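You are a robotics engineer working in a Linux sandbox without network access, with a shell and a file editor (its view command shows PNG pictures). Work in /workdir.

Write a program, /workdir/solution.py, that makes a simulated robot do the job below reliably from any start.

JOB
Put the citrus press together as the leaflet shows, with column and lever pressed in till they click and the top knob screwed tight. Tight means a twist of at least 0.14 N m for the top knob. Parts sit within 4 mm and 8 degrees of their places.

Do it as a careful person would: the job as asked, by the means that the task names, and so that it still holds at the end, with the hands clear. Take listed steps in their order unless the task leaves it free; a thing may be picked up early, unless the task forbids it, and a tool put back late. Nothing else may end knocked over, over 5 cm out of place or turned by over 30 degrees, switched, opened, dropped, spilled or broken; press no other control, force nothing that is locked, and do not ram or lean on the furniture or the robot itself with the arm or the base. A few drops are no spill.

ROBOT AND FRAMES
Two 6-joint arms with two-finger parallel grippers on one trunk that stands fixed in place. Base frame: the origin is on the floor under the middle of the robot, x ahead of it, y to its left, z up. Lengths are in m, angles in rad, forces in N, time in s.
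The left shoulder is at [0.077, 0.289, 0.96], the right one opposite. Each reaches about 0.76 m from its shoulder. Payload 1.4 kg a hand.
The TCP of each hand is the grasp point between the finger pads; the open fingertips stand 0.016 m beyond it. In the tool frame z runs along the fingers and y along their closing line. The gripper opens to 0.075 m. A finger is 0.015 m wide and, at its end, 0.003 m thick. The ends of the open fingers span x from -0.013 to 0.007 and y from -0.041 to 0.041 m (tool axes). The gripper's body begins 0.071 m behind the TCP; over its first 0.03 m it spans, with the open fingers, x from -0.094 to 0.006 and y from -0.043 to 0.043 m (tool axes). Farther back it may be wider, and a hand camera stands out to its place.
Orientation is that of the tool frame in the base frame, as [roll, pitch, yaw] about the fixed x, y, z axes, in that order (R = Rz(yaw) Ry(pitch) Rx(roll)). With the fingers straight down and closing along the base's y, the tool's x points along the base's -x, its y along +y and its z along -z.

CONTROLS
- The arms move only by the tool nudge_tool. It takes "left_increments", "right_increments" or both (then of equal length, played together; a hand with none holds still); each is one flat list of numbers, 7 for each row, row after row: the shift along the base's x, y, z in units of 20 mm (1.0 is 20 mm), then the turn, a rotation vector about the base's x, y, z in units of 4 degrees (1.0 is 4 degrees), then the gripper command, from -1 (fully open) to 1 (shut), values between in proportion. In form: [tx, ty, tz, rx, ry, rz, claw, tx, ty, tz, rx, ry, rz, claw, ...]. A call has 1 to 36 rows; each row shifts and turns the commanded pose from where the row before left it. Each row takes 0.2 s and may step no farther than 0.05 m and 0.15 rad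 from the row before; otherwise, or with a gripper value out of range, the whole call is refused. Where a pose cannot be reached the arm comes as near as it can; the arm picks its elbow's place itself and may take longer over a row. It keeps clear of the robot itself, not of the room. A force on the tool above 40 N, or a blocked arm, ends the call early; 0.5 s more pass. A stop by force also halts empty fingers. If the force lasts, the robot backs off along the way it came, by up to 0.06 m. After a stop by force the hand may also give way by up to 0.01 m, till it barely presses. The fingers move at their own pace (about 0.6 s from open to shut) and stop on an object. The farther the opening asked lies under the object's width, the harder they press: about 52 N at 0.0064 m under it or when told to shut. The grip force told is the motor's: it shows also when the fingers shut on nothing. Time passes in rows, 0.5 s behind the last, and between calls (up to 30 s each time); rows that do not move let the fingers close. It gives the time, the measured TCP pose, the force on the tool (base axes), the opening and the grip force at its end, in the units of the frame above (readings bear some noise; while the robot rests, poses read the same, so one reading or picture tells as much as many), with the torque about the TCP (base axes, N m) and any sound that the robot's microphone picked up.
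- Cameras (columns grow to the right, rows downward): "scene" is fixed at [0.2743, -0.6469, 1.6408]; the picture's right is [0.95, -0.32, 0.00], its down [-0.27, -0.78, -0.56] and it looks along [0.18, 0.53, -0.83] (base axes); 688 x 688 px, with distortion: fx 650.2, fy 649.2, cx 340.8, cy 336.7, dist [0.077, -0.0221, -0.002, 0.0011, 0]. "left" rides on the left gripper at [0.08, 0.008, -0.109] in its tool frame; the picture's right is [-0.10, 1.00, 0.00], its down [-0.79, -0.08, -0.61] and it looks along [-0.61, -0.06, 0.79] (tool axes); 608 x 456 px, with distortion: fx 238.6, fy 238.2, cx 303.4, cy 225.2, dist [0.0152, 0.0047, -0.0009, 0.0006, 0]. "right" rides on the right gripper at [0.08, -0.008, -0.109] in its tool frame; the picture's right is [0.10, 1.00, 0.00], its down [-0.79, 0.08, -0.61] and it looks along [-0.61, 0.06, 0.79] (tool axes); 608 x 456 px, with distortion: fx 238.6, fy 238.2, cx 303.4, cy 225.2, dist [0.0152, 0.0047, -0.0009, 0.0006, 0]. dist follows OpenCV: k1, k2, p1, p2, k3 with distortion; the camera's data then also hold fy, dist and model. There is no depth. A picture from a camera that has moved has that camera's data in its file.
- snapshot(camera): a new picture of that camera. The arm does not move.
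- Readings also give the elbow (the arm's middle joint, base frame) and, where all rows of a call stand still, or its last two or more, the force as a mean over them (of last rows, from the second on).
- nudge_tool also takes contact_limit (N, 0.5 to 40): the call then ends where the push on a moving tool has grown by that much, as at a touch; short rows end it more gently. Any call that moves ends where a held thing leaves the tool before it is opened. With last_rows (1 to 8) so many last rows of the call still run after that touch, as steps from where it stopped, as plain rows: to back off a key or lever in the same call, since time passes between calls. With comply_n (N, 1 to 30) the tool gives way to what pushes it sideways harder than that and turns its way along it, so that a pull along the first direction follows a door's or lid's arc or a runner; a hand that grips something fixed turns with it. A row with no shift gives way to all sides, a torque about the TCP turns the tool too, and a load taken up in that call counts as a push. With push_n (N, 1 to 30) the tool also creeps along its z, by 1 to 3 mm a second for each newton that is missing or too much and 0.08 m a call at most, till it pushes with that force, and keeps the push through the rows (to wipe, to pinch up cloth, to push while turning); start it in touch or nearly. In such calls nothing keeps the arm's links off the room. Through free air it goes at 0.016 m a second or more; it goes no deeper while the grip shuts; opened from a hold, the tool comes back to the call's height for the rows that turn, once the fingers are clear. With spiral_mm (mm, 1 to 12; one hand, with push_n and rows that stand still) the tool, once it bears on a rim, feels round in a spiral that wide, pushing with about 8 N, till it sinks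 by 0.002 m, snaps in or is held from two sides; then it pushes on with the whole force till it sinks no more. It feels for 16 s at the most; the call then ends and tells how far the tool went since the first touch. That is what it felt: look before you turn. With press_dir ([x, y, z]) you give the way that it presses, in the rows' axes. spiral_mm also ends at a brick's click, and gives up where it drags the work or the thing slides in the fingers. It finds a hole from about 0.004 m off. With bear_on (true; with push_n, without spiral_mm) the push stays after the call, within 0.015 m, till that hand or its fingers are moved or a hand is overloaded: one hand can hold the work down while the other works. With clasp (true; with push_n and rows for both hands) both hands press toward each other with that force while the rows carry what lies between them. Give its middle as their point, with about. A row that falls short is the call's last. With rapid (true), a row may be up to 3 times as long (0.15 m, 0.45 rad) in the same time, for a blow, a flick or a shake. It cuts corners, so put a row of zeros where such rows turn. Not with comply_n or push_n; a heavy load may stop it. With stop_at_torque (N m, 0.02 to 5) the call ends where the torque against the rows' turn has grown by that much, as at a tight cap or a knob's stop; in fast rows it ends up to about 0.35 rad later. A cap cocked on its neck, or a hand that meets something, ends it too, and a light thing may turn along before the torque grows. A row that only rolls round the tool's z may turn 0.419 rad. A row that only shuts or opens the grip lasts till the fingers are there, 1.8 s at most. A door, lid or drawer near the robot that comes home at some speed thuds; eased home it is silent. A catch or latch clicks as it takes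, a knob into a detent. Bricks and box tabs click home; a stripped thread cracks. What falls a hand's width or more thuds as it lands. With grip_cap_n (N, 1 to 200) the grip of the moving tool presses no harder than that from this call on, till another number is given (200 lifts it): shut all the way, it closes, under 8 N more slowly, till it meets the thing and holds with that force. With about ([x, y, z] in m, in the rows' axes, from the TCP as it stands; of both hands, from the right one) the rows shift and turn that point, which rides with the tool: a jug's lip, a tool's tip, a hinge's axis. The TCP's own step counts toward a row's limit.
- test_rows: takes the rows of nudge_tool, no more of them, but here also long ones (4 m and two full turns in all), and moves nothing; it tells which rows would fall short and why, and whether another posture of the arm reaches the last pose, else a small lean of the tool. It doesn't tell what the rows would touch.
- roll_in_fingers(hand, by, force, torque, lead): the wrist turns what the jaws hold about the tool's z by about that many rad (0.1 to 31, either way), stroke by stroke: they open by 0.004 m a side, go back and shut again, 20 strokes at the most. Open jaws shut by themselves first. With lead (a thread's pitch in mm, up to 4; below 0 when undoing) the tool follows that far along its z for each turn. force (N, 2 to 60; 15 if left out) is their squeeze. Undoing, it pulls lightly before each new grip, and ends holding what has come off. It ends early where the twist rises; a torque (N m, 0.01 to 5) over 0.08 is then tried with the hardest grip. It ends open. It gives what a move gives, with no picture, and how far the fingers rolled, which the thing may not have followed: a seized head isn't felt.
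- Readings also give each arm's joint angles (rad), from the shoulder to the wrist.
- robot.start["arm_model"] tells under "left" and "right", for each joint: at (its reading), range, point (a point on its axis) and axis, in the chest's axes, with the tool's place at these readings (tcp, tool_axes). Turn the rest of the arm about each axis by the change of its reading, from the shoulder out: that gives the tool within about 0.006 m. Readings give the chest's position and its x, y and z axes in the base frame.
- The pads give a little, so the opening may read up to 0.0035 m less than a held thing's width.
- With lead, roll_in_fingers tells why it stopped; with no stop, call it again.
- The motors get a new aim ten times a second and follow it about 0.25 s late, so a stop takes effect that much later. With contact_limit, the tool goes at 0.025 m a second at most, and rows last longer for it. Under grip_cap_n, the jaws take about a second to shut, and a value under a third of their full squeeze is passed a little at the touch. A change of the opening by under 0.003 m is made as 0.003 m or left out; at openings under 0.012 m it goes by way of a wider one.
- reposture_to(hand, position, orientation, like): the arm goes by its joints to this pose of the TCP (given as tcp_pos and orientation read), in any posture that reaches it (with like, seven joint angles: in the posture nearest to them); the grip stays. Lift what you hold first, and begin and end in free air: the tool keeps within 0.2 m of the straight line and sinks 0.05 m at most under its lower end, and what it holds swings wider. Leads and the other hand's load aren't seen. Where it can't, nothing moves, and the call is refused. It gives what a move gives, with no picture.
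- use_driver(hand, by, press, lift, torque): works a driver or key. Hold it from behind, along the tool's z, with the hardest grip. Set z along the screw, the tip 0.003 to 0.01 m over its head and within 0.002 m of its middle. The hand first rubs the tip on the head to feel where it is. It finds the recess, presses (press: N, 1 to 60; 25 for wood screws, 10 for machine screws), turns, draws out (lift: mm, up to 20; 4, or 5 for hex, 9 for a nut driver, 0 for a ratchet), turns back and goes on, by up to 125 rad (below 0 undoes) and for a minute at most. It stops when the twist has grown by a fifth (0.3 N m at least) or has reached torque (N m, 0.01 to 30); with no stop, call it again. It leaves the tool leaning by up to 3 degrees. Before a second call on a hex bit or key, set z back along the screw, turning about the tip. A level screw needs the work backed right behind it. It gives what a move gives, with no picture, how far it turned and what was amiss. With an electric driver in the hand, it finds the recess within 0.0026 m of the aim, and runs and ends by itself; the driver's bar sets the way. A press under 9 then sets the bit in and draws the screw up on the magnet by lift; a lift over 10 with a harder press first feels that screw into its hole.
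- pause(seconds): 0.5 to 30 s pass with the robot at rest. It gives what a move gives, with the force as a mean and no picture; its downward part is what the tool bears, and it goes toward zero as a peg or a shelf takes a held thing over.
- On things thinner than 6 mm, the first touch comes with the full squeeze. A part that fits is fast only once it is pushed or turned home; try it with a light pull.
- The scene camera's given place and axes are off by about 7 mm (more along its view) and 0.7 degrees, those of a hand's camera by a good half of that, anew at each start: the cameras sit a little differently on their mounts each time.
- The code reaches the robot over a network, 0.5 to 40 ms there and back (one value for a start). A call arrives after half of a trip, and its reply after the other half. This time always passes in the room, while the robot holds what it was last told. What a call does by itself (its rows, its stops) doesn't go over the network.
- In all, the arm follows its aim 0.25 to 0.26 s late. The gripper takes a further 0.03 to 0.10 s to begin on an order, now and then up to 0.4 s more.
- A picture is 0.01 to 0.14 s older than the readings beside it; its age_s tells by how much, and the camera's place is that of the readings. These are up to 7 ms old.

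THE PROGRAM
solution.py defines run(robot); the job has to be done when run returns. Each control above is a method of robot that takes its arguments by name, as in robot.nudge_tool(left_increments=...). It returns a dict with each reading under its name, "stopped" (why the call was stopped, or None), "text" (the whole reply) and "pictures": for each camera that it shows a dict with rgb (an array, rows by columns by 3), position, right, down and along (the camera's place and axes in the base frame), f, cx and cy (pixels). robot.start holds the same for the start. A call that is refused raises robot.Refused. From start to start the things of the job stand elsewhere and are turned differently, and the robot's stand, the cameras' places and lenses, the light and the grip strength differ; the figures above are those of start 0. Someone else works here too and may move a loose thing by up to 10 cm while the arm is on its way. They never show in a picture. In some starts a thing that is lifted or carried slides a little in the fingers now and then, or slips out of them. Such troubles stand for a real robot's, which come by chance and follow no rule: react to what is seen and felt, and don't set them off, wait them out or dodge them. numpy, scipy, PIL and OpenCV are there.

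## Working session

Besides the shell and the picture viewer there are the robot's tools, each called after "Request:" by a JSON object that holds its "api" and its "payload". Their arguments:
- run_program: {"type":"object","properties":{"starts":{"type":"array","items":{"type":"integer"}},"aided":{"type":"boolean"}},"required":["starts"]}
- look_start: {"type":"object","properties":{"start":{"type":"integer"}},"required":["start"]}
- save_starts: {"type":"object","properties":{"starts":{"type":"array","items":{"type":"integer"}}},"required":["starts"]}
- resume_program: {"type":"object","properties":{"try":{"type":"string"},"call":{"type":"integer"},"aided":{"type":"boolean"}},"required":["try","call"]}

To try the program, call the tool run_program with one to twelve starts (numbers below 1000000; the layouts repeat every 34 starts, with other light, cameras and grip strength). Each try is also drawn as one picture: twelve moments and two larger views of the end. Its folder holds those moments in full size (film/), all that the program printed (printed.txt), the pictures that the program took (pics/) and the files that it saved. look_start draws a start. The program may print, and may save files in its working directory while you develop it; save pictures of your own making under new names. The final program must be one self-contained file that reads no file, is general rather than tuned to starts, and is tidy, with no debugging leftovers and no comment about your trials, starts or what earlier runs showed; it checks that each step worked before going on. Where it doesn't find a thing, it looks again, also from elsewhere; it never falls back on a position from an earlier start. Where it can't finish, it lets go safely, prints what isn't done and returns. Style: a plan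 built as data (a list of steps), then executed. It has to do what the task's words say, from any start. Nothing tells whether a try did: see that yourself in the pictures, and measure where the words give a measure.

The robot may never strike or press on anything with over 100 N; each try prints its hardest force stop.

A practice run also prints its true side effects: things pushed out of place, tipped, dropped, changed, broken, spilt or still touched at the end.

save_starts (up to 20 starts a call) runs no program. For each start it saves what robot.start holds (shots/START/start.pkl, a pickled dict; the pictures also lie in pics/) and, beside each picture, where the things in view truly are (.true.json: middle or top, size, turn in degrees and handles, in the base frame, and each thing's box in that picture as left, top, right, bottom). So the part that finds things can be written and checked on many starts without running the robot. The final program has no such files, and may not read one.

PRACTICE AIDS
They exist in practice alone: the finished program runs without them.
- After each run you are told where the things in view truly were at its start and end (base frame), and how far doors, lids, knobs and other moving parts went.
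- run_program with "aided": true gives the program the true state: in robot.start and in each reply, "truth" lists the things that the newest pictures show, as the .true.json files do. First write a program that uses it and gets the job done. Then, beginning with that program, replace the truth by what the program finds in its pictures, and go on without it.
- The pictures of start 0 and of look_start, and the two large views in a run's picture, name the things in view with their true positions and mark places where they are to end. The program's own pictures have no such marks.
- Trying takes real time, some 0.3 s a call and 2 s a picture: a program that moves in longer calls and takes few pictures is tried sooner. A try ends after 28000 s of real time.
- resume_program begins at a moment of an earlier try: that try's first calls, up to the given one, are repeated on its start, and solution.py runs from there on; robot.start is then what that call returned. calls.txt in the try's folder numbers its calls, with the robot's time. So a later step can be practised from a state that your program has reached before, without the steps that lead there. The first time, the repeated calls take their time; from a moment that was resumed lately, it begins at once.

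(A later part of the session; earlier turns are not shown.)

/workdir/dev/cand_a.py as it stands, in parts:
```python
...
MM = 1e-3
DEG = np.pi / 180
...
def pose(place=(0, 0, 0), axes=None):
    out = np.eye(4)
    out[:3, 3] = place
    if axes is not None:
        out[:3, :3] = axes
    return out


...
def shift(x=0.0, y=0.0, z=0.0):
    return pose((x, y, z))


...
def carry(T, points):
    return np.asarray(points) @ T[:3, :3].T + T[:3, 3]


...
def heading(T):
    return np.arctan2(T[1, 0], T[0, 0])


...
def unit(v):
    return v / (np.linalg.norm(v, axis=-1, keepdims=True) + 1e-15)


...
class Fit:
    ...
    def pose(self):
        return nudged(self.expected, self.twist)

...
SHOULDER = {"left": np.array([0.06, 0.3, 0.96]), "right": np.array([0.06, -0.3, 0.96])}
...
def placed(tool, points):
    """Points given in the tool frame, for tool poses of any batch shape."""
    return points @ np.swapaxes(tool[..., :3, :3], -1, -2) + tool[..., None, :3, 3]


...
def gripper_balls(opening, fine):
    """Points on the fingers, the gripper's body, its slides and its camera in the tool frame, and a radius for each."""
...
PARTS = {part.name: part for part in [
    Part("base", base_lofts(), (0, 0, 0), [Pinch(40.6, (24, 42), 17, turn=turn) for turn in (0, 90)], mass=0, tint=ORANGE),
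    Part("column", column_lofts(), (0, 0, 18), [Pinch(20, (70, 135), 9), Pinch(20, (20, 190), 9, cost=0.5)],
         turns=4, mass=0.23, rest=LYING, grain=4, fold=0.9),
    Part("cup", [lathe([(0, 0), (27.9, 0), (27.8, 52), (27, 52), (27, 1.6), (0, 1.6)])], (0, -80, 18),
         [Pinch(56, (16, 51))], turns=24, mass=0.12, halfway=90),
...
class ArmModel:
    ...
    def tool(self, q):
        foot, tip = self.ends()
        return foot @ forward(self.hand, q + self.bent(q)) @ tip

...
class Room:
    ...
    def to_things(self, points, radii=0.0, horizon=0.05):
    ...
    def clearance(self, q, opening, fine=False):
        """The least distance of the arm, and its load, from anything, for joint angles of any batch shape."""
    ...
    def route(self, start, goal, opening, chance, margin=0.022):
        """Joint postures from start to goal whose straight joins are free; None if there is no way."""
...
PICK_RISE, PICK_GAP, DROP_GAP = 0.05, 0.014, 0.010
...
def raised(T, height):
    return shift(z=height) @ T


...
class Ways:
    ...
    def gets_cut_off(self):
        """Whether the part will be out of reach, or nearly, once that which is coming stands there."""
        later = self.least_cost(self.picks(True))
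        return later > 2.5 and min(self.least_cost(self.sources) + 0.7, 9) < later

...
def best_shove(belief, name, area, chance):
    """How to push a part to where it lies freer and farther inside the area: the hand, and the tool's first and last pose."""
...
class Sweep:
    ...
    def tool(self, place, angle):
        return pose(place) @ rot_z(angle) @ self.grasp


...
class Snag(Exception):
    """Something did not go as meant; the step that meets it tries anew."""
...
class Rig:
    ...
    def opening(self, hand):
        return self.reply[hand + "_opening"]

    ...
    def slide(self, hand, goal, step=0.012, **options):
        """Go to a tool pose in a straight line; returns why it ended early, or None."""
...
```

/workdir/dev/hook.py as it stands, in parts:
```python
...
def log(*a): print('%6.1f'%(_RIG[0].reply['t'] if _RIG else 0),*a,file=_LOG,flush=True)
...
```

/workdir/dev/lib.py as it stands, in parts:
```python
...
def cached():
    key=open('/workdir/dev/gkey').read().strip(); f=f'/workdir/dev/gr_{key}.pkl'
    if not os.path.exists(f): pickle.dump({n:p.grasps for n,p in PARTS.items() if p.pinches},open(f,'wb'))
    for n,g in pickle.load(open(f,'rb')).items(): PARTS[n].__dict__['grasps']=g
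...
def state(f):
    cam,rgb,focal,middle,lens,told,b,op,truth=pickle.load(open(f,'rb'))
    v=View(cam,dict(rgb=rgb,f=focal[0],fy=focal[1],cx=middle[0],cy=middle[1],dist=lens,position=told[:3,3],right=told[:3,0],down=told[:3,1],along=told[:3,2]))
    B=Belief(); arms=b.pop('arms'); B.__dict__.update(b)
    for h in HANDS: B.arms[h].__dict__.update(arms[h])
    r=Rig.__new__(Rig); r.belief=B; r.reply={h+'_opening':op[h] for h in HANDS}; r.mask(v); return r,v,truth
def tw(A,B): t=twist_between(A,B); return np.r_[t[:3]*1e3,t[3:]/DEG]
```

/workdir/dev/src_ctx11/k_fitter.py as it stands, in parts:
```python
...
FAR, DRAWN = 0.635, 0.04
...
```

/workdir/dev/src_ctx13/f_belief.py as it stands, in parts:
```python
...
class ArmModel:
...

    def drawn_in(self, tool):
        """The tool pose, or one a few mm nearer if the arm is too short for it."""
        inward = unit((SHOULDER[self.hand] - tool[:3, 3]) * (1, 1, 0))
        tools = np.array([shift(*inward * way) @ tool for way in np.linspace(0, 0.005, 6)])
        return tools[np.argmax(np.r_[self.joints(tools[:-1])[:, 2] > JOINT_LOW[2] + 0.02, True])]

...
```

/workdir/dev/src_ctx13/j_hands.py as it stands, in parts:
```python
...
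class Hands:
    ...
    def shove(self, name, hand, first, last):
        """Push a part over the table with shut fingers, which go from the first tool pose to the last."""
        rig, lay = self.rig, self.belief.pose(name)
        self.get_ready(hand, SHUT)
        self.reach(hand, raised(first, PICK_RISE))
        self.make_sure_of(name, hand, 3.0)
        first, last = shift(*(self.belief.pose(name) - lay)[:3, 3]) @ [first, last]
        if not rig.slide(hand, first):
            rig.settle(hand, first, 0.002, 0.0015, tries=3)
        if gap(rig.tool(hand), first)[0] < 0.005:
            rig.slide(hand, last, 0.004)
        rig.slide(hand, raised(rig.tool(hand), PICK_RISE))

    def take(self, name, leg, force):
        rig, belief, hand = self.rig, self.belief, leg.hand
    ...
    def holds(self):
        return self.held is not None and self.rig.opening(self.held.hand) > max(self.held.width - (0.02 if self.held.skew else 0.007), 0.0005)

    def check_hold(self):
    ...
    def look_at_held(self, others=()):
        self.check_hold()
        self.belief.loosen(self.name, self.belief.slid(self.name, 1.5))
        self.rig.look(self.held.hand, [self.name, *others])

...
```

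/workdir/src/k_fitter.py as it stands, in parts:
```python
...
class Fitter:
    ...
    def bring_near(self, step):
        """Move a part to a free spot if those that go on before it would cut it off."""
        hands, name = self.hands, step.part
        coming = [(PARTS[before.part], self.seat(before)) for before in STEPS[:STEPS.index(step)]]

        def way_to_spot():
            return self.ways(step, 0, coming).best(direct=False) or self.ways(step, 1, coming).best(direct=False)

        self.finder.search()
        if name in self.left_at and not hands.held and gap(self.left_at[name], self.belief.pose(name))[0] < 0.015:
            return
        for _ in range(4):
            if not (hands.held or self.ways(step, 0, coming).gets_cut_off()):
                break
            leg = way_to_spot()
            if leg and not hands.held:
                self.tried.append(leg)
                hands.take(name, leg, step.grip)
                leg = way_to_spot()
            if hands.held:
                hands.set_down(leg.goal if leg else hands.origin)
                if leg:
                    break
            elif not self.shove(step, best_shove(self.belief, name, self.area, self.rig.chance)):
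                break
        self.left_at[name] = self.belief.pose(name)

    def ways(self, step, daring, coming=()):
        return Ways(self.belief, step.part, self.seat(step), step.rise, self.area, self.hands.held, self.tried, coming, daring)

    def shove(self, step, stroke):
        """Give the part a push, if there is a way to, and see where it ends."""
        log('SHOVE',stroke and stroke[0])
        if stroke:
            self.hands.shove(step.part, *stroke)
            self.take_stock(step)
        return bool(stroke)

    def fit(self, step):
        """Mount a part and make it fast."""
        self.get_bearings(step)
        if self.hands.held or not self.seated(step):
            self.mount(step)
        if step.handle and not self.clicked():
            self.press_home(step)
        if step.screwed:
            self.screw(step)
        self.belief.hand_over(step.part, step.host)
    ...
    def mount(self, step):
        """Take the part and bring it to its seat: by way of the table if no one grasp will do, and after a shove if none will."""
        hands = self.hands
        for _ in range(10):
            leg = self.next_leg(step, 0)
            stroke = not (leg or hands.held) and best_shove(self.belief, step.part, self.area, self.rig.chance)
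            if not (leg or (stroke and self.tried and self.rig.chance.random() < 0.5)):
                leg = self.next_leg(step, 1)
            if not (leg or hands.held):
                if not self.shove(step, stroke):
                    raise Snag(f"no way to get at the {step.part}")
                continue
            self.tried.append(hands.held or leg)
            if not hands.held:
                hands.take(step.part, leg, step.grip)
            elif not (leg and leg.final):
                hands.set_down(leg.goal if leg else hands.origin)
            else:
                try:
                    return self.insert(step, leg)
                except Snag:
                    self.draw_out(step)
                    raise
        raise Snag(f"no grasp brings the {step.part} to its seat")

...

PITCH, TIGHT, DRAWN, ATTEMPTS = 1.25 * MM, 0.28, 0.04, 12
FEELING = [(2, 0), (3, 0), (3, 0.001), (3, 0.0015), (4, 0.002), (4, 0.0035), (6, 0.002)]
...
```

View /workdir/v/a.png

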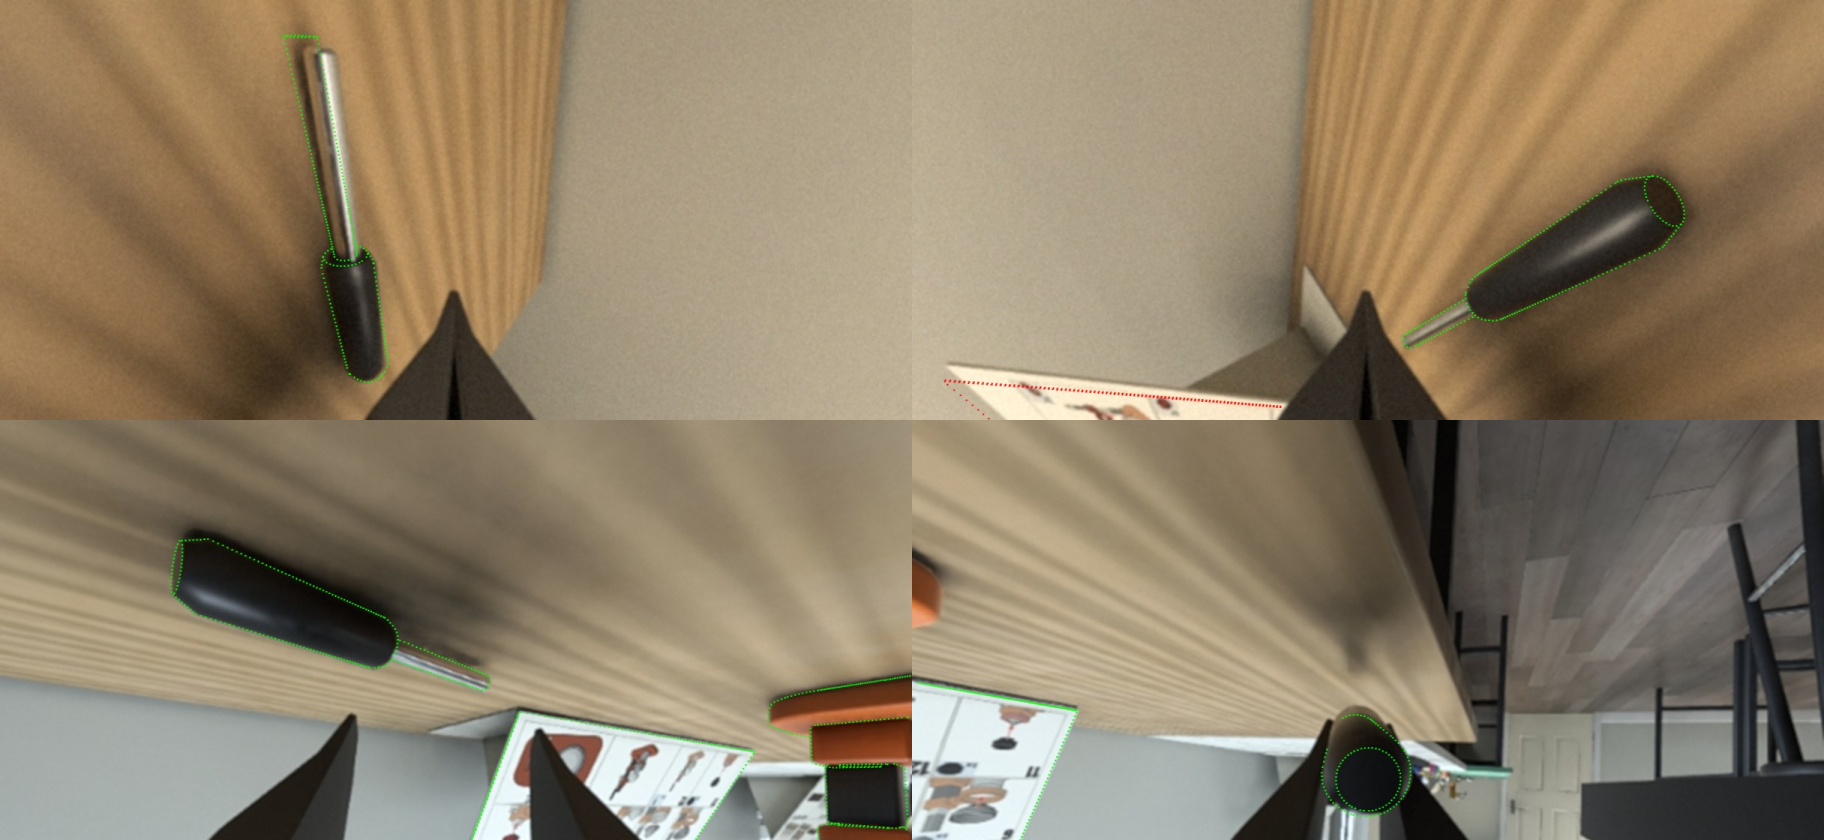

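```bash
cd /workdir && cat > dev/t49.py <<'E'
import glob,re
rows=[]
for d in sorted(glob.glob('/workdir/runs/0[456]*_start*')):
    try: L=open(d+'/log.txt').read().splitlines(); M=open(d+'/moves.txt').read().splitlines()
    except Exception: continue
    mv=[]
    for m in M:
        g=re.match(r'(\d+) (\d+) (\w) \d+ \[([^\]]*)\]',m)
        if g: mv.append((int(g[2]),g[3],float(g[4].split()[2])))
    cur=None
    for l in L:
        g=re.match(r' *([\d.]+) best (.*?) (left|right) skew (-?\d+) cost ([\d.]+) final (\w+)',l)
        if g and not (cur and cur.get('done') is None and False):
            if cur and cur['res'] is None and cur['looks']: rows.append(cur)
            cur=dict(run=d.split('/')[-1],t=g[1],part=g[2],hand=g[3],skew=int(g[4]),cost=float(g[5]),looks=[],res=None)
        g=re.match(r' *[\d.]+ +look (\d+) (left|right)',l)
        if g and cur and cur['res'] is None and g[2]==cur['hand']:
            e=[x[2] for x in mv if x[0]<=int(g[1]) and x[1]==g[2][0]]
            if e: cur['looks'].append(e[-1])
        if cur and cur['res'] is None:
            if ' take ' in l: cur['res']='ok'; rows.append(cur)
            elif 'SNAG' in l: cur['res']=l.split('SNAG')[1].strip()[:40]; rows.append(cur)
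            elif 'settle' in l or 'watch' in l: cur['res']=None if 'watch' not in l else 'x'
R=[r for r in rows if r['looks'] and r['res'] not in(None,'x')]
print(len(R))
import numpy as np
for lo,hi in((0,.55),(.55,.62),(.62,.7),(.7,.8),(.8,1),(1,4)):
    s=[r for r in R if lo<=min(r['looks'][:2])<hi]; print(lo,hi,len(s),'ok',sum(r['res']=='ok' for r in s))
for r in R:
    if min(r['looks'][:2])<0.7: print(r['run'],r['t'],r['part'],r['skew'],r['cost'],np.round(r['looks'][:2],2),r['res'])
E
python dev/t49.py
```

```text
871
0 0.55 19 ok 7
0.55 0.62 6 ok 4
0.62 0.7 10 ok 9
0.7 0.8 18 ok 18
0.8 1 70 ok 67
1 4 748 ok 681
044_start18 1021.1 lever 0 2.1 [0.64 0.71] ok
045_start65 96.3 lever -24 7.6 [0.61 0.51] ok
048_start1001 1415.4 lever -48 9.9 [0.52 0.52] the lever is not where it was
048_start1001 1485.0 lever -48 8.6 [0.55 0.55] the lever is not where it was
048_start1001 1527.7 lever -48 8.9 [0.61 0.79] ok
048_start1002 88.4 lever 0 5.4 [0.67 0.73] ok
048_start1002 226.1 spacer 0 2.6 [0.7  0.69] ok
048_start1007 289.3 cup 0 2.2 [0.57 0.46] out of reach
048_start1007 319.6 cup 0 2.3 [0.59 0.49] the fingers do not get round the cup
048_start1007 390.2 cup 0 2.9 [0.49 0.49] the cup is not where it was
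048_start1007 422.1 cup 0 3.0 [0.51 0.51] out of reach
048_start1007 453.7 cup 0 3.5 [0.47] the cup is not where it was
052_start1007 289.3 cup 0 2.2 [0.56 0.52] ok
053_start1001 1168.4 lever -48 10.9 [0.46 0.49] out of reach
053_start1001 1248.9 lever -48 9.3 [0.55 0.47] the fingers do not get round the lever
057_start553 3360.0 cup -12 5.9 [0.65 0.64] ok
057_start553 3388.5 cup 0 1.6 [0.85 0.69] no grasp brings the cup to its seat
058_start1013 929.9 lever 0 2.0 [0.69 0.71] ok
058_start1014 103.8 buffer 12 8.3 [0.68 0.62] ok
058_start1014 142.7 lever 0 6.6 [0.66 0.57] ok
058_start1014 586.2 spring 0 2.1 [0.52 0.57] ok
059_start1014 103.8 buffer 12 8.3 [0.67 0.62] ok
059_start1014 142.4 lever 0 8.0 [0.66 0.59] ok
060_start1020 102.9 knob 0 4.7 [0.48 0.48] ok
060_start1021 91.6 buffer -36 9.4 [0.63 0.54] ok
060_start1024 153.6 cup 0 1.4 [0.76 0.67] ok
060_start1024 1035.8 lever 0 2.0 [0.73 0.64] ok
061_start1028 92.2 lever 24 7.5 [0.55 0.51] ok
061_start1028 566.4 buffer 0 5.4 [0.57 0.47] ok
061_start1032 964.5 lever 0 1.9 [0.68 0.73] ok
063_start15 299.5 lever -48 10.9 [0.49] out of reach
063_start15 338.2 lever -48 11.2 [0.68 0.58] the fingers do not get round the lever
063_start83 289.0 lever -48 11.5 [0.56 0.41] out of reach
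064_start83 1609.6 lever -48 9.2 [0.46] out of reach
064_start83 1651.4 lever -48 8.8 [0.53 0.44] out of reach
```

```bash
cd /workdir && cat > dev/t50.py <<'E'
from lib import *
cached()
r,v,_=state('/workdir/runs/064_start83/o/0799_scene.pkl'); B=r.belief
print(B.carrier, r.reply)
goal=np.array([0.847,0.54,2.195,-0.323,0.24,-0.219]); start=B.arms['right'].q
room=r.room('right')
for seed in range(6):
    path=room.route(start,goal,0.021,np.random.default_rng(seed))
    q=np.vstack([np.linspace(a,b,30) for a,b in zip(path,path[1:])])
    c=room.clearance(q,0.021,True); T=room.arm.tool(q)
    pts,rad=gripper_balls(0.021,True); pts=np.vstack([pts,*room.load]); rad=np.r_[rad,np.zeros(len(pts)-len(rad))]
    th=room.to_things(placed(T,pts),rad); k=th.argmin()
    print(len(path),'least to things %.1f'%(th[k]*1e3),'at',T[k,:3,3],'elbow',q[k,2], [np.round(p,2) for p in path[1:-1]])
print(tw(B.local['lever'],state('/workdir/runs/064_start83/o/0802_right.pkl')[0].belief.local['lever']))
for f in ('0799_scene','0813_left','0815_left','0819_left'):
    b=state(f'/workdir/runs/064_start83/o/{f}.pkl')[0].belief.pose('base'); print(f,b[:3,3]*1e3,heading(b)/DEG)
E
cd dev && python t50.py; ls ../runs/064_start83/film
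```

```text
{'scene camera': None, 'left camera': 'left', 'right camera': 'right', 'base': None, 'leaflet': None, 'ring arm': 'column', 'buffer': 'column', 'spacer': 'column', 'strainer': 'funnel', 'funnel': 'ring arm', 'spring': 'column', 'column': 'base', 'cup': 'base', 'knob': 'column', 'head': 'column', 'lever': 'right'} {'left_opening': 0.0475, 'right_opening': 0.0211}
5 least to things 23.9 at [0.57 0.09 1.02] elbow 1.001033050166147 [array([ 0.29,  0.71,  1.06,  0.25,  0.34, -0.4 ]), array([ 0.36,  0.71,  1.04,  0.3 ,  0.39, -0.39]), array([ 0.78,  0.95,  0.95,  0.17,  0.44, -0.17])]
3 least to things 40.6 at [ 0.73 -0.27  0.88] elbow 0.5676390745753006 [array([ 0.6 ,  0.39,  1.14, -0.03,  0.11, -0.42])]
3 least to things 48.8 at [0.48 0.06 1.03] elbow 1.7291285611337792 [array([ 0.24,  0.24,  1.16, -0.04,  0.7 , -0.46])]
4 least to things 37.9 at [ 0.62 -0.07  1.07] elbow 1.539613939859961 [array([ 0.09,  0.53,  1.6 , -0.33,  0.44, -0.15]), array([ 0.91,  0.59,  1.32, -0.6 ,  0.48,  0.02])]
4 least to things 46.2 at [0.51 0.07 1.03] elbow 1.2224115467080245 [array([0.08, 0.7 , 0.69, 0.31, 0.6 , 0.19]), array([ 0.93,  0.62,  1.88,  0.09,  0.95, -0.23])]
4 least to things 22.6 at [ 0.57 -0.04  1.02] elbow 1.641830305913461 [array([ 0.27,  0.36,  1.63, -0.12,  0.23, -0.42]), array([ 0.59,  0.53,  1.65, -0.08,  0.16, -0.45])]
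[-0.01  0.   -0.    0.   -0.   -0.  ]
0799_scene [598.46 -71.73 739.95] -87.05597476239193
0813_left [592.43 -65.43 739.96] -89.61009139925609
0815_left [595.83 -49.58 740.05] -82.3369133746017
0819_left [597.74 -46.11 740.05] -81.70176811294871
00_0s.png
01_83s.png
02_162s.png
03_309s.png
04_463s.png
05_656s.png
06_836s.png
07_1043s.png
08_1293s.png
09_1475s.png
10_1604s.png
11_1767s.png
```

```bash
cd /workdir && python - <<'E'
def sub(p,a,b):
    s=open(p).read(); assert s.count(a)==1,(p,a,s.count(a)); open(p,'w').write(s.replace(a,b))
sub('src/f_belief.py','''    def drawn_in(self, tool):
        """The tool pose, or one a few mm nearer if the arm is too short for it."""
        inward = unit((SHOULDER[self.hand] - tool[:3, 3]) * (1, 1, 0))
        tools = np.array([shift(*inward * way) @ tool for way in np.linspace(0, 0.005, 6)])
''','''    def drawn_in(self, tool, most=0.005):
        """The tool pose, or one a little nearer if the arm is too short for it."""
        inward = unit((SHOULDER[self.hand] - tool[:3, 3]) * (1, 1, 0))
        tools = np.array([shift(*inward * way) @ tool for way in np.linspace(0, most, 6)])
''')
sub('src/j_hands.py','''        rig.slide(hand, raised(rig.tool(hand), PICK_RISE))
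        self.look_at_held()
''','''        self.lift(hand)
        self.look_at_held()

    def lift(self, hand):
        self.rig.slide(hand, self.belief.arms[hand].drawn_in(raised(self.rig.tool(hand), PICK_RISE), 0.025))
''')
sub('src/j_hands.py','''            rig.slide(hand, last, 0.004)
        rig.slide(hand, raised(rig.tool(hand), PICK_RISE))
''','''            rig.slide(hand, last, 0.004)
        self.lift(hand)
''')
sub('src/j_hands.py','''        return self.held is not None and self.rig.opening(self.held.hand) > max(self.held.width - (0.02 if self.held.skew else 0.007), 0.0005)
''','''        held = self.held
        return held is not None and self.rig.opening(held.hand) > max(held.width - (0.02 if held.skew else 0.007), 0.0005)
''')
sub('src/k_fitter.py','''        for _ in range(4):
            if not (hands.held or self.ways(step, 0, coming).gets_cut_off()):
                break
            leg = way_to_spot()
            if leg and not hands.held:
''','''        for _ in range(6):
            if not (hands.held or self.ways(step, 0, coming).gets_cut_off()):
                break
            leg = way_to_spot()
            if self.shove_instead(step, leg):
                continue
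            if leg and not hands.held:
''')
sub('src/k_fitter.py','''        return bool(stroke)

''','''        return bool(stroke)

    def shove_instead(self, step, leg):
        """Shove a far part nearer rather than take it by a very awkward grasp; tells whether that was done."""
        if self.hands.held or not leg or leg.cost < AWKWARD:
            return False
        middle = carry(self.belief.pose(step.part), PARTS[step.part].balance)
        return (np.linalg.norm((middle - SHOULDER[leg.hand])[:2]) > FAR
                and self.shove(step, best_shove(self.belief, step.part, self.area, self.rig.chance)))

''')
sub('src/k_fitter.py','''                    raise Snag(f"no way to get at the {step.part}")
                continue
''','''                    raise Snag(f"no way to get at the {step.part}")
                continue
            if self.shove_instead(step, leg):
                continue
''')
sub('src/k_fitter.py','PITCH, TIGHT, DRAWN, ATTEMPTS = 1.25 * MM, 0.28, 0.04, 12','PITCH, TIGHT, DRAWN, AWKWARD, ATTEMPTS = 1.25 * MM, 0.28, 0.04, 8.5, 16')
E
sed -n '/def mount(self, step)/,/def draw_out/p' src/k_fitter.py; echo near > dev/stop; python dev/build.py hook
```

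```text
    def mount(self, step):
        """Take the part and bring it to its seat: by way of the table if no one grasp will do, and after a shove if none will."""
        hands = self.hands
        for _ in range(10):
            leg = self.next_leg(step, 0)
            stroke = not (leg or hands.held) and best_shove(self.belief, step.part, self.area, self.rig.chance)
            if not (leg or (stroke and self.tried and self.rig.chance.random() < 0.5)):
                leg = self.next_leg(step, 1)
            if not (leg or hands.held):
                if not self.shove(step, stroke):
                    raise Snag(f"no way to get at the {step.part}")
                continue
            if self.shove_instead(step, leg):
                continue
            self.tried.append(hands.held or leg)
            if not hands.held:
                hands.take(step.part, leg, step.grip)
            elif not (leg and leg.final):
                hands.set_down(leg.goal if leg else hands.origin)
            else:
                try:
                    return self.insert(step, leg)
                except Snag:
                    self.draw_out(step)
                    raise
        raise Snag(f"no grasp brings the {step.part} to its seat")

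    def draw_out(self, step):
2865 lines
```

Request:
{"api": "run_program", "payload": {"starts": [1035,15,83,117]}}

```text
start 1035: the program ran to its end; ended at 680 s after 218 calls; force stops 0; side effects: none; picture: runs/065_start1035/film.png
truly, at the start (base frame, m): press base middle [0.53, -0.07, 0.762], turned -90.0 degrees; juice cup middle [0.308, 0.001, 0.766], turned -142.0 degrees; square spacer middle [0.377, -0.139, 0.76], turned -77.0 degrees; ring arm middle [0.463, 0.104, 0.753], turned -98.0 degrees; juice funnel middle [0.528, -0.243, 0.761], turned -84.0 degrees; strainer cone middle [0.37, -0.252, 0.76], turned 81.0 degrees; return spring middle [0.359, -0.08, 0.764], turned 81.0 degrees; press head middle [0.523, -0.425, 0.762], turned 4.0 degrees; rubber buffer middle [0.52, 0.227, 0.748], turned 17.0 degrees; square column middle [0.34, 0.192, 0.75], turned 89.0 degrees; top knob middle [0.608, -0.236, 0.752], turned 173.0 degrees; press lever middle [0.753, -0.355, 0.751], turned 159.0 degrees
truly, at the end (base frame, m): press base middle [0.53, -0.07, 0.762], turned -90.0 degrees; juice cup middle [0.308, 0.001, 0.766], turned -142.0 degrees; square spacer middle [0.377, -0.139, 0.76], turned -77.0 degrees; ring arm middle [0.463, 0.104, 0.753], turned -98.0 degrees; juice funnel middle [0.528, -0.243, 0.761], turned -84.0 degrees; strainer cone middle [0.37, -0.252, 0.76], turned 81.0 degrees; return spring middle [0.359, -0.08, 0.764], turned 81.0 degrees; press head middle [0.523, -0.425, 0.762], turned 4.0 degrees; square column middle [0.34, 0.192, 0.75], turned 89.0 degrees; top knob middle [0.608, -0.236, 0.752], turned 173.0 degrees; press lever middle [0.408, -0.18, 0.751], turned -89.0 degrees
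lever: out of reach
lever: out of reach
lever: the fingers do not get round the lever
lever: the lever is not where it was
lever: out of reach

start 15: the program ran to its end; ended at 235 s after 70 calls; force stops 0; side effects: none; picture: runs/065_start15/film.png
truly, at the start (base frame, m): press base middle [0.53, -0.07, 0.762], turned -90.0 degrees; juice cup middle [0.308, 0.001, 0.766], turned -142.0 degrees; square spacer middle [0.377, -0.139, 0.76], turned -77.0 degrees; ring arm middle [0.463, 0.104, 0.753], turned -98.0 degrees; juice funnel middle [0.528, -0.243, 0.761], turned -84.0 degrees; strainer cone middle [0.37, -0.252, 0.76], turned 81.0 degrees; return spring middle [0.359, -0.08, 0.764], turned 81.0 degrees; press head middle [0.523, -0.425, 0.762], turned 4.0 degrees; rubber buffer middle [0.52, 0.227, 0.748], turned 17.0 degrees; square column middle [0.34, 0.192, 0.75], turned 89.0 degrees; top knob middle [0.608, -0.236, 0.752], turned 173.0 degrees; press lever middle [0.753, -0.355, 0.751], turned 159.0 degrees
truly, at the end (base frame, m): press base middle [0.53, -0.07, 0.762], turned -90.0 degrees; juice cup middle [0.308, 0.001, 0.766], turned -142.0 degrees; square spacer middle [0.377, -0.139, 0.76], turned -77.0 degrees; ring arm middle [0.463, 0.104, 0.753], turned -98.0 degrees; juice funnel middle [0.528, -0.243, 0.761], turned -84.0 degrees; strainer cone middle [0.37, -0.252, 0.76], turned 81.0 degrees; return spring middle [0.359, -0.08, 0.764], turned 81.0 degrees; press head middle [0.523, -0.425, 0.762], turned 4.0 degrees; rubber buffer middle [0.52, 0.227, 0.748], turned 17.0 degrees; square column middle [0.34, 0.192, 0.75], turned 89.0 degrees; top knob middle [0.608, -0.236, 0.752], turned 173.0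 degrees; press lever middle [0.797, -0.379, 0.751], turned -26.0 degrees
lever: out of reach

start 83: the program ran to its end; ended at 351 s after 123 calls; force stops 0; side effects: none; picture: runs/065_start83/film.png
truly, at the start (base frame, m): press base middle [0.53, -0.07, 0.762], turned -90.0 degrees; juice cup middle [0.308, 0.001, 0.766], turned -142.0 degrees; square spacer middle [0.377, -0.139, 0.76], turned -77.0 degrees; ring arm middle [0.463, 0.104, 0.753], turned -98.0 degrees; juice funnel middle [0.528, -0.243, 0.761], turned -84.0 degrees; strainer cone middle [0.37, -0.252, 0.76], turned 81.0 degrees; return spring middle [0.359, -0.08, 0.764], turned 81.0 degrees; press head middle [0.523, -0.425, 0.762], turned 4.0 degrees; rubber buffer middle [0.52, 0.228, 0.748], turned 17.0 degrees; square column middle [0.34, 0.192, 0.75], turned 89.0 degrees; top knob middle [0.608, -0.236, 0.752], turned 173.0 degrees; press lever middle [0.753, -0.355, 0.751], turned 159.0 degrees
truly, at the end (base frame, m): press base middle [0.53, -0.07, 0.762], turned -90.0 degrees; juice cup middle [0.308, 0.001, 0.766], turned -142.0 degrees; square spacer middle [0.377, -0.139, 0.76], turned -77.0 degrees; ring arm middle [0.463, 0.104, 0.753], turned -98.0 degrees; juice funnel middle [0.528, -0.243, 0.761], turned -84.0 degrees; strainer cone middle [0.37, -0.252, 0.76], turned 81.0 degrees; return spring middle [0.359, -0.08, 0.764], turned 81.0 degrees; press head middle [0.523, -0.425, 0.762], turned 4.0 degrees; square column middle [0.34, 0.192, 0.75], turned 89.0 degrees; top knob middle [0.608, -0.236, 0.752], turned 173.0 degrees; press lever middle [0.409, -0.183, 0.751], turned -89.0 degrees

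start 117: the program ran to its end; ended at 970 s after 306 calls; force stops 0; side effects: none; picture: runs/065_start117/film.png
truly, at the start (base frame, m): press base middle [0.53, -0.07, 0.762], turned -90.0 degrees; juice cup middle [0.308, 0.001, 0.766], turned -142.0 degrees; square spacer middle [0.377, -0.139, 0.76], turned -77.0 degrees; ring arm middle [0.463, 0.104, 0.753], turned -98.0 degrees; juice funnel middle [0.528, -0.243, 0.761], turned -84.0 degrees; strainer cone middle [0.37, -0.252, 0.76], turned 81.0 degrees; return spring middle [0.359, -0.08, 0.764], turned 81.0 degrees; press head middle [0.523, -0.425, 0.762], turned 4.0 degrees; rubber buffer middle [0.52, 0.227, 0.748], turned 17.0 degrees; square column middle [0.34, 0.192, 0.75], turned 89.0 degrees; top knob middle [0.608, -0.236, 0.752], turned 173.0 degrees; press lever middle [0.753, -0.355, 0.751], turned 159.0 degrees
truly, at the end (base frame, m): press base middle [0.53, -0.07, 0.762], turned -90.0 degrees; juice cup middle [0.308, 0.001, 0.766], turned -142.0 degrees; square spacer middle [0.377, -0.139, 0.76], turned -77.0 degrees; ring arm middle [0.463, 0.104, 0.753], turned -98.0 degrees; juice funnel middle [0.528, -0.243, 0.761], turned -84.0 degrees; strainer cone middle [0.37, -0.252, 0.76], turned 81.0 degrees; return spring middle [0.359, -0.08, 0.764], turned 81.0 degrees; press head middle [0.523, -0.425, 0.762], turned 4.0 degrees; square column middle [0.34, 0.192, 0.75], turned 89.0 degrees; top knob middle [0.608, -0.236, 0.752], turned 173.0 degrees; press lever middle [0.444, -0.265, 0.751], turned 180.0 degrees
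lever: out of reach
lever: out of reach
lever: out of reach
lever: out of reach
lever: out of reach
lever: the fingers did not close on the lever
lever: the fingers do not get round the lever
```

```bash
cd /workdir; for s in 15 1035 117; do echo "=== $s"; sed -E 's/  +/ /g; s/cpu [0-9.]+ calls [0-9]+//' runs/065_start$s/log.txt | awk '/CHECKPOINT draw_near/{p=1} p' | grep -v " look \|search done\|by_table" | cut -c1-150 | head -75; done
```

```text
=== 15
 93.7 CHECKPOINT draw_near base 38
 93.7 SHOVE right
 127.1 sure lever part moved [10.5 -1.2 -0.5 -0.3 -0.1 -0.3] tool moved [-2.3 0.4 1.1 -0.4 -1.3 0.5] elbow 0.733 at [ 798.9 -286.3 749.3]
 127.1 SNAG out of reach
 144.1 admit lever [ 763.4 -352.1 750.9] up [1. 0. 0.] 
 144.1 SHOVE right
 177.8 sure lever part moved [ 9.7 -1.4 -1.5 -0.8 0. -0.8] tool moved [-0.8 0.2 0.5 -0.4 -0.5 0.3] elbow 0.764 at [ 798.3 -286.1 749.2]
 177.8 REPLY 56 {'stopped': 'stopped in row 16 (right hand): the arm was blocked; the commanded pose is now the measured one'}
 205.6 admit lever [ 808.8 -374.6 750.9] up [1. 0. 0.] 
 205.6 SHOVE None
 230.1 CHECKPOINT bring_near lever 69
 235.2 END cpu 118 wall 401 calls 70 MB 329
=== 1035
 92.6 CHECKPOINT draw_near base 37
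 92.6 SHOVE right
 130.1 sure lever part moved [19.4 -7.7 -0.8 0.6 -0.3 -3.3] tool moved [-0.2 0.3 1.6 0. -0.1 0. ] elbow 0.676 at [ 801.3 -286.3 748. ]
 130.1 SNAG out of reach
 146.6 admit lever [ 763.8 -348.2 750.9] up [1. 0. 0.] 
 146.6 SHOVE right
 179.6 sure lever part moved [ 8.8 -4.3 -1.5 -1.9 0.5 -2.5] tool moved [-1.3 0.8 1. 0.2 -0.1 0.2] elbow 0.715 at [ 797.8 -286.2 749. ]
 179.6 SNAG out of reach
 199.1 admit lever [ 764.1 -348.3 750.9] up [1. 0. 0.] 
 199.1 SHOVE right
 230.1 sure lever part moved [ 0.8 0.7 -0.2 -1.1 -2. -0.6] tool moved [-2.2 0.9 2.9 0.1 -1.1 0.6] elbow 0.749 at [ 796. -281.3 750.2]
 236.0 settle False [-0.9 0.1 -5.2 -0. 0.3 -0.2] bias [ 0. 16.2 -2.5 21. 0.1 0.1] 
 255.3 admit lever [ 758.8 -347.7 750.9] up [1. 0. 0.] 
 255.3 SHOVE right
 288.2 sure lever part moved [ 1.9 -1.8 -0.3 -0.4 0.3 -0.4] tool moved [-2.4 1.8 -0.3 -0.1 -0.7 0.5] elbow 0.750 at [ 785. -282.7 749.6]
 290.8 settle True [-0.5 -1. -1.2 0. 0.7 -0.2] bias [0. 0. 0. 0. 0. 0.] 
 310.5 admit lever [ 735.7 -341.5 750.9] up [1. 0. 0.] 
 310.5 SHOVE right
 342.7 sure lever part moved [ 2.7 -0.2 -0.7 -0.4 -0.3 -0.6] tool moved [-0.2 -0.1 0.9 -0.1 0.1 0.1] elbow 0.785 at [ 760. -274.8 749.8]
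 346.8 settle False [ 0.9 -1.4 2.7 0. -0.7 -0.1] bias [-1.3 3.5 2.3 -0.6 0.3 -1.7] 
 368.9 admit lever [ 708.5 -340.4 750.9] up [1. 0. 0.] 
 368.9 SHOVE right
 403.5 sure lever part moved [-11.9 3.1 0.4 0.6 -0.5 2.2] tool moved [-0.4 1.5 0.3 -0.2 -0.4 0.5] elbow 0.757 at [ 733.5 -274.1 749.6]
 405.6 settle True [-1. 0.5 -0.4 -0.1 -0.1 -0.1] bias [0. 0. 0. 0. 0. 0.] 
 442.0 admit lever [ 679.7 -329.6 750.9] up [1. 0. 0.] 
 442.0 best lever right skew 0 cost 6.8 final False w 10 at [-0. 12. 56.] pick (-100, 0) place (1, 0) [ 350.1 -179. ] 
 474.6 sure lever part moved [-1.6 1.6 -1. -0.6 -0.2 -1. ] tool moved [-2.7 1.2 0.7 -0.1 0.1 -0.3] elbow 0.770 at [ 696.4 -261.9 750. ]
 476.4 settle True [ 0.2 -1.1 1.5 0.2 -0.2 0.2] bias [0. 0. 0. 0. 0. 0.] 
 476.4 sure lever part moved [-0.7 0.1 -0.6 -0.1 -0.4 -0.1] tool moved [ 0.5 -0.1 0.8 0. -0. -0. ] elbow 0.817 at [ 695.7 -261.8 749.4]
 480.2 settle False [ 1.3 -0.1 5. -0.1 -0.1 0.2] bias [ 1.3 11.1 7.4 -10.6 -2. -0.4] 
 480.2 SNAG the fingers do not get round the lever
 506.4 admit lever [ 680.5 -330. 750.9] up [1. 0. 0.] 
 506.4 best lever right skew -36 cost 9.6 final False w 10 at [-0. 8. 62.] pick (79, 49) place (75, 50) [ 483.3 -171.1] 
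 528.0 sure lever part moved [-0. 0.1 -0. 0. -0. -0. ] tool moved [-0.9 0.7 -1.9 0.3 -0. -0.1] elbow 0.461 at [ 695.3 -261.4 750.5]
 528.0 SNAG the lever is not where it was
 555.1 admit lever [ 680.5 -330.5 750.9] up [1. 0. 0.] 
 555.1 best lever right skew -36 cost 9.7 final False w 10 at [ 0. -8. 62.] pick (79, 49) place (75, 50) [ 483.3 -171.1] 
 576.7 sure lever part moved [-0.1 0.1 -0. -0. 0. 0. ] tool moved [-1.5 -0.1 -1.1 -0.2 -0. 0.6] elbow 0.489 at [ 694.4 -261.5 750.5]
 578.5 settle True [ 1.1 0.3 3.3 -0. -0.7 -0.1] bias [0. 0. 0. 0. 0. 0.] 
 578.5 sure lever part moved [19.2 -3.5 0.5 -0.5 0.6 -1.4] tool moved [-0.6 0.5 -2.1 0.2 0.2 -0. ] elbow 0.559 at [ 713.6 -265. 751. ]
 578.5 SNAG out of reach
 613.3 admit lever [ 680.2 -330.2 750.9] up [1. 0. 0.] 
 613.3 best lever right skew 0 cost 6.8 final False w 10 at [ 0. -12. 56.] pick (-101, 1) place (1, 0) [ 350.1 -179. ] 
 647.7 sure lever part moved [ 0.6 0.7 -0.6 -0.1 -0.4 -0.4] tool moved [-2.5 0.5 1. -0.1 0.2 -0.2] elbow 0.759 at [ 696.4 -261.2 749.8]
 649.9 settle True [-0.9 1.4 -1.9 -0.1 0.4 0.2] bias [ 0.9 2.3 -7.4 2.1 -0.4 -1.7] 
 649.9 sure lever part moved [-0. 0.3 -0.2 -0.1 -0.1 -0.2] tool moved [-0. -0.3 0.3 -0. -0.1 -0. ] elbow 0.778 at [ 696.4 -260.9 749.6]
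 653.6 settle False [ 0.7 -1.2 4.7 -0.1 -0.2 0. ] bias [-0.9 12.9 -5.1 -6.1 -0. -3.6] 
 656.1 take lever opening 9.0 inhand [-0.4 -1.3 -1.5 -0.9 0.4 0.4] F [-5.2 0.9 -0.6] dz 14.7 
 656.1 best lever right skew 0 cost 3.1 final False w 10 at [ -0.4 -13.3 54.5] pick (-101, 1) place (1, -1) [ 350.1 -179. ] 
 671.0 settle True [-0.4 0.7 -0.5 -0.1 0.5 0.2] bias [-0.9 12.9 -5.1 -6.1 -0. -3.6] 
 677.0 CHECKPOINT bring_near lever 217
 680.4 END cpu 278 wall 862 calls 218 MB 343
=== 117
 94.5 CHECKPOINT draw_near base 38
 94.5 SHOVE right
 128.0 sure lever part moved [ 9. -3.4 -0.7 -0.4 -0.1 -0.8] tool moved [-1.9 0.9 0.5 0. 0.1 0.2] elbow 0.726 at [ 790.5 -277.6 746.9]
 128.0 SNAG out of reach
 141.5 admit lever [ 758.6 -341.7 750.9] up [1. 0. 0.] 
 141.5 SHOVE right
 173.2 sure lever part moved [ 6.3 -4. -1.2 0.1 -0.1 -0.3] tool moved [-0.4 0. 2.7 -0. -0. 0.2] elbow 0.725 at [ 790.8 -279.6 749.4]
 176.4 REPLY 56 {'stopped': 'stopped in row 1 (right hand): the arm was blocked; the commanded pose is now the measured one'}
 178.4 settle False [ 5.8 -1.6 16.3 0. -1.5 -0.2] bias [0. 0. 0. 0. 0. 0.] 
 199.8 admit lever [ 758.9 -341.8 750.9] up [1. 0. 0.] 
 199.8 SHOVE right
 231.0 sure lever part moved [ 1.8 -0.5 -1.4 -0.8 -1.2 -0.5] tool moved [ 0.1 -0.1 1.8 0. -0. 0.1] elbow 0.743 at [ 792.7 -276.5 749.1]
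 235.9 settle False [ 0.8 -0.8 1.7 -0.1 -0.3 0. ] bias [-1.2 4.3 3. 13. 1.8 1.8] 
 260.9 admit lever [ 731.1 -356.6 750.9] up [1. 0. 0.] 
 260.9 SHOVE right
 293.8 sure lever part moved [-2.2 -2.4 -0.2 0.3 -0.7 0.7] tool moved [ 0.7 0.5 1. -0. 0. -0.1] elbow 0.672 at [ 759.4 -292.1 749.9]
 297.0 settle True [-0.1 0.8 -0.1 0.1 0. 0. ] bias [-0.3 6.6 -7.3 6. -1.3 0.1] 
 314.6 admit lever [ 708.9 -341.2 750.9] up [1. 0. 0.] 
 314.6 best lever right skew -48 cost 11.5 final False w 10 at [-0. 8. 62.] pick (75, 55) place (75, 55) [ 480.1 -166.9] 
 314.6 SHOVE right
 345.4 sure lever part moved [-0.1 -1.9 -0.7 -0.7 -0. -0.8] tool moved [-0.8 0.2 0.9 0. 0.1 0.1] elbow 0.997 at [ 729.7 -275.9 749.8]
 347.2 settle True [-0.5 -0.3 0.4 0.2 0.2 -0.1] bias [0. 0. 0. 0. 0. 0.] 
 383.6 admit lever [ 692.7 -329.5 750.9] up [1. 0. 0.] 
 383.6 best lever right skew 0 cost 7.5 final False w 10 at [-0. 12. 56.] pick (-106, -4) place (1, -5) [ 346.5 -174.9] 
 416.2 sure lever part moved [14.9 -3.7 -1.1 -0.1 -0.5 -0.2] tool moved [-2.9 0.5 -0.2 0.4 0.1 0.2] elbow 0.503 at [ 729.8 -267. 749. ]
 416.2 SNAG out of reach
 445.9 admit lever [ 692.6 -329.6 750.9] up [1. 0. 0.] 
 445.9 best lever right skew 0 cost 7.9 final False w 10 at [ 0. -12. 56.] pick (-106, -10) place (-90, -10) [ 452.9 -183.5] 
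 478.6 sure lever part moved [-0. -0. -0. 0. -0. -0.] tool moved [-0.4 0.1 -0.3 0.1 0. -0. ] elbow 0.476 at [ 714.6 -263.4 749.8]
 482.8 settle True [-0.1 1.4 0.1 0.1 0.2 0.3] bias [ 0.2 0.2 1.2 1.9 -0.3 -1.5] 
 482.8 sure lever part moved [19.4 -3.1 -1. 0.3 0.5 0.1] tool moved [ 0.1 -0.8 0.6 0.2 -0. 0. ] elbow 0.534 at [ 734. -266.5 748.8]
 482.8 SNAG out of reach
 516.9 admit lever [ 692.5 -329.7 750.9] up [1. 0. 0.] 
 516.9 best lever right skew 0 cost 8.2 final False w 10 at [ 0. -12. 64.] pick (74, 27) place (90, 25) [ 452.9 -183.5] 
 548.7 sure lever part moved [ 4.4 0.2 0.6 -0.1 -0. -0. ] tool moved [-7.3 -0.6 1. -0. -0.6 0.4] elbow 0.597 at [ 719.2 -262.3 750.6]
 554.6 settle True [-1. -1. 0.3 0.1 0.4 -0.1] bias [-1. 3.6 -8.6 6.3 0.4 -1.5] 
 554.6 sure lever part moved [17.6 -4.5 -0.5 -0.6 0.7 -0.8] tool moved [-1.1 0.3 1.1 0. -0.6 0.3] elbow 0.483 at [ 736.8 -266.8 750.1]
 554.6 SNAG out of reach
 585.0 admit lever [ 692.4 -329.3 750.9] up [1. 0. 0.] 
 585.0 best lever right skew 0 cost 8.9 final False w 10 at [ 0. -12. 64.] pick (74, 26) place (90, 25) [ 452.9 -183.5] 
 617.2 sure lever part moved [13.9 -0.6 -0.5 0.4 0.1 0.5] tool moved [-4.7 0.4 -2.1 0.1 -0. 0.7] elbow 0.525 at [ 728.3 -263.3 749.3]
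 617.2 SNAG out of reach
 647.7 admit lever [ 692.6 -329.6 750.9] up [1. 0. 0.] 
 647.7 best lever right skew 0 cost 7.2 final False w 10 at [ 0. -12. 62.] pick (74, 4) place (90, 5) [ 452.9 -183.5] 
 679.9 sure lever part moved [ 1.1 0.5 -0.4 0. -0.4 -0. ] tool moved [-2.3 0.1 1.8 -0.1 -0.1 0.2] elbow 0.765 at [ 715.9 -263.4 749.8]
 681.5 settle True [ 1.6 -0.5 0.2 -0.1 -0.2 -0.1] bias [0. 0. 0. 0. 0. 0.] 
 681.5 sure lever part moved [-0.1 0.6 -0.2 0.1 -0.4 0.1] tool moved [-0.6 -0. 0.4 -0. -0. -0. ] elbow 0.739 at [ 715.8 -262.8 749.6]
 685.7 settle False [ 1.1 0.5 1.6 -0. -0.4 -0. ] bias [ 0.3 6.5 -1.1 -1.5 -0.1 1.2] 
 686.6 SNAG the fingers did not close on the lever
 724.3 admit lever [ 721.8 -339.2 750.9] up [1. 0. 0.] 
 724.3 SHOVE right
 757.0 sure lever part moved [ 1.2 -3.5 -0.6 0.3 0.2 -0.1] tool moved [-0.9 1.1 0.9 -0.1 0.1 -0.2] elbow 0.769 at [ 746.4 -275.2 749.3]
 758.8 settle True [ 0.8 0. 0.2 -0.2 0.3 0.2] bias [0. 0. 0. 0. 0. 0.] 
 780.2 admit lever [ 700.4 -326. 750.9] up [1. 0. 0.] 
 780.2 SHOVE right
 814.1 sure lever part moved [ 0.7 -1. -0.3 -0.4 -0.9 -0.2] tool moved [-2.9 1.2 0.9 0.1 0. 0. ] elbow 0.706 at [ 724.4 -259.5 750.3]
 816.7 settle True [-0.3 -0.1 -0.4 -0.2 -0. -0.2] bias [ 0. 3.6 -2.8 0.2 -2.3 0.2] 
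 846.1 admit lever [ 673.1 -306.5 750.9] up [1. 0. 0.] 
 846.1 best lever right skew 0 cost 7.3 final False w 10 at [-0. 12. 50.] pick (-108, -27) place (-90, -25) [ 452.9 -183.5] 
 875.0 sure lever part moved [ 0.1 -0.7 -0.2 -0.1 -0. -0.3] tool moved [-0.3 0.4 1.8 0.1 -0.3 0.1] elbow 0.858 at [ 696.9 -240.8 749.5]
 876.9 settle True [ 1. 0.5 -1.6 -0. 0. -0. ] bias [0. 0. 0. 0. 0. 0.] 
 876.9 sure lever part moved [-0.3 -0.3 -0.3 -0.1 -0.1 -0. ] tool moved [ 0.4 0.8 1.4 0.1 -0.1 0. ] elbow 0.864 at [ 696.7 -241.1 749.1]
 880.6 settle False [ 1.8 0.8 5.4 0.4 -0.7 0.3] bias [ 0.5 10.8 5.2 0.8 -6.1 -3.2] 
 880.6 SNAG the fingers do not get round the lever
 908.6 admit lever [ 673. -306.7 750.9] up [1. 0. 0.] 
 908.6 best lever right skew 0 cost 7.2 final False w 10 at [-0. 12. 64.] pick (73, 17) place (90, 15) [ 452.9 -183.5] 
 937.0 sure lever part moved [ 0.9 0.6 -0.6 -0.6 -0.8 -0.4] tool moved [-1.1 -2.1 0.3 0.1 0. -0.2] elbow 0.814 at [ 696.4 -239.4 750. ]
 939.3 settle True [-1.1 0.1 -1.4 -0.2 0.1 -0.1] bias [ 0.9 4.2 -10.3 4. -3.8 0.3] 
 939.3 sure lever part moved [ 0.4 -0.3 -0.4 -0.3 -0.5 -0.2] tool moved [ 0.3 -0.2 0.6 -0. 0. 0. ] elbow 0.858 at [ 696.8 -239.7 749.6]
 943.0 settle False [ 1.3 -0.1 4.3 -0.1 -0.3 -0. ] bias [-0.3 11.5 -0.5 -6.1 -1.9 -0.5] 
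 945.5 take lever opening 8.7 inhand [-0.1 4.3 -0.8 1.8 0.6 0. ] F [ 0.8 0.2 -1.8] dz 12.4 
 945.5 best lever right skew 0 cost 3.1 final False w 10 at [-0.1 16.3 63.2] pick (73, 16) place (90, 17) [ 452.9 -183.5] 
 958.7 settle True [-1.7 -0.2 -0.3 0. 0.2 0.2] bias [-0.3 11.5 -0.5 -6.1 -1.9 -0.5] 
 964.5 CHECKPOINT bring_near lever 305
 969.7 END cpu 402 wall 1165 calls 306 MB 394
```

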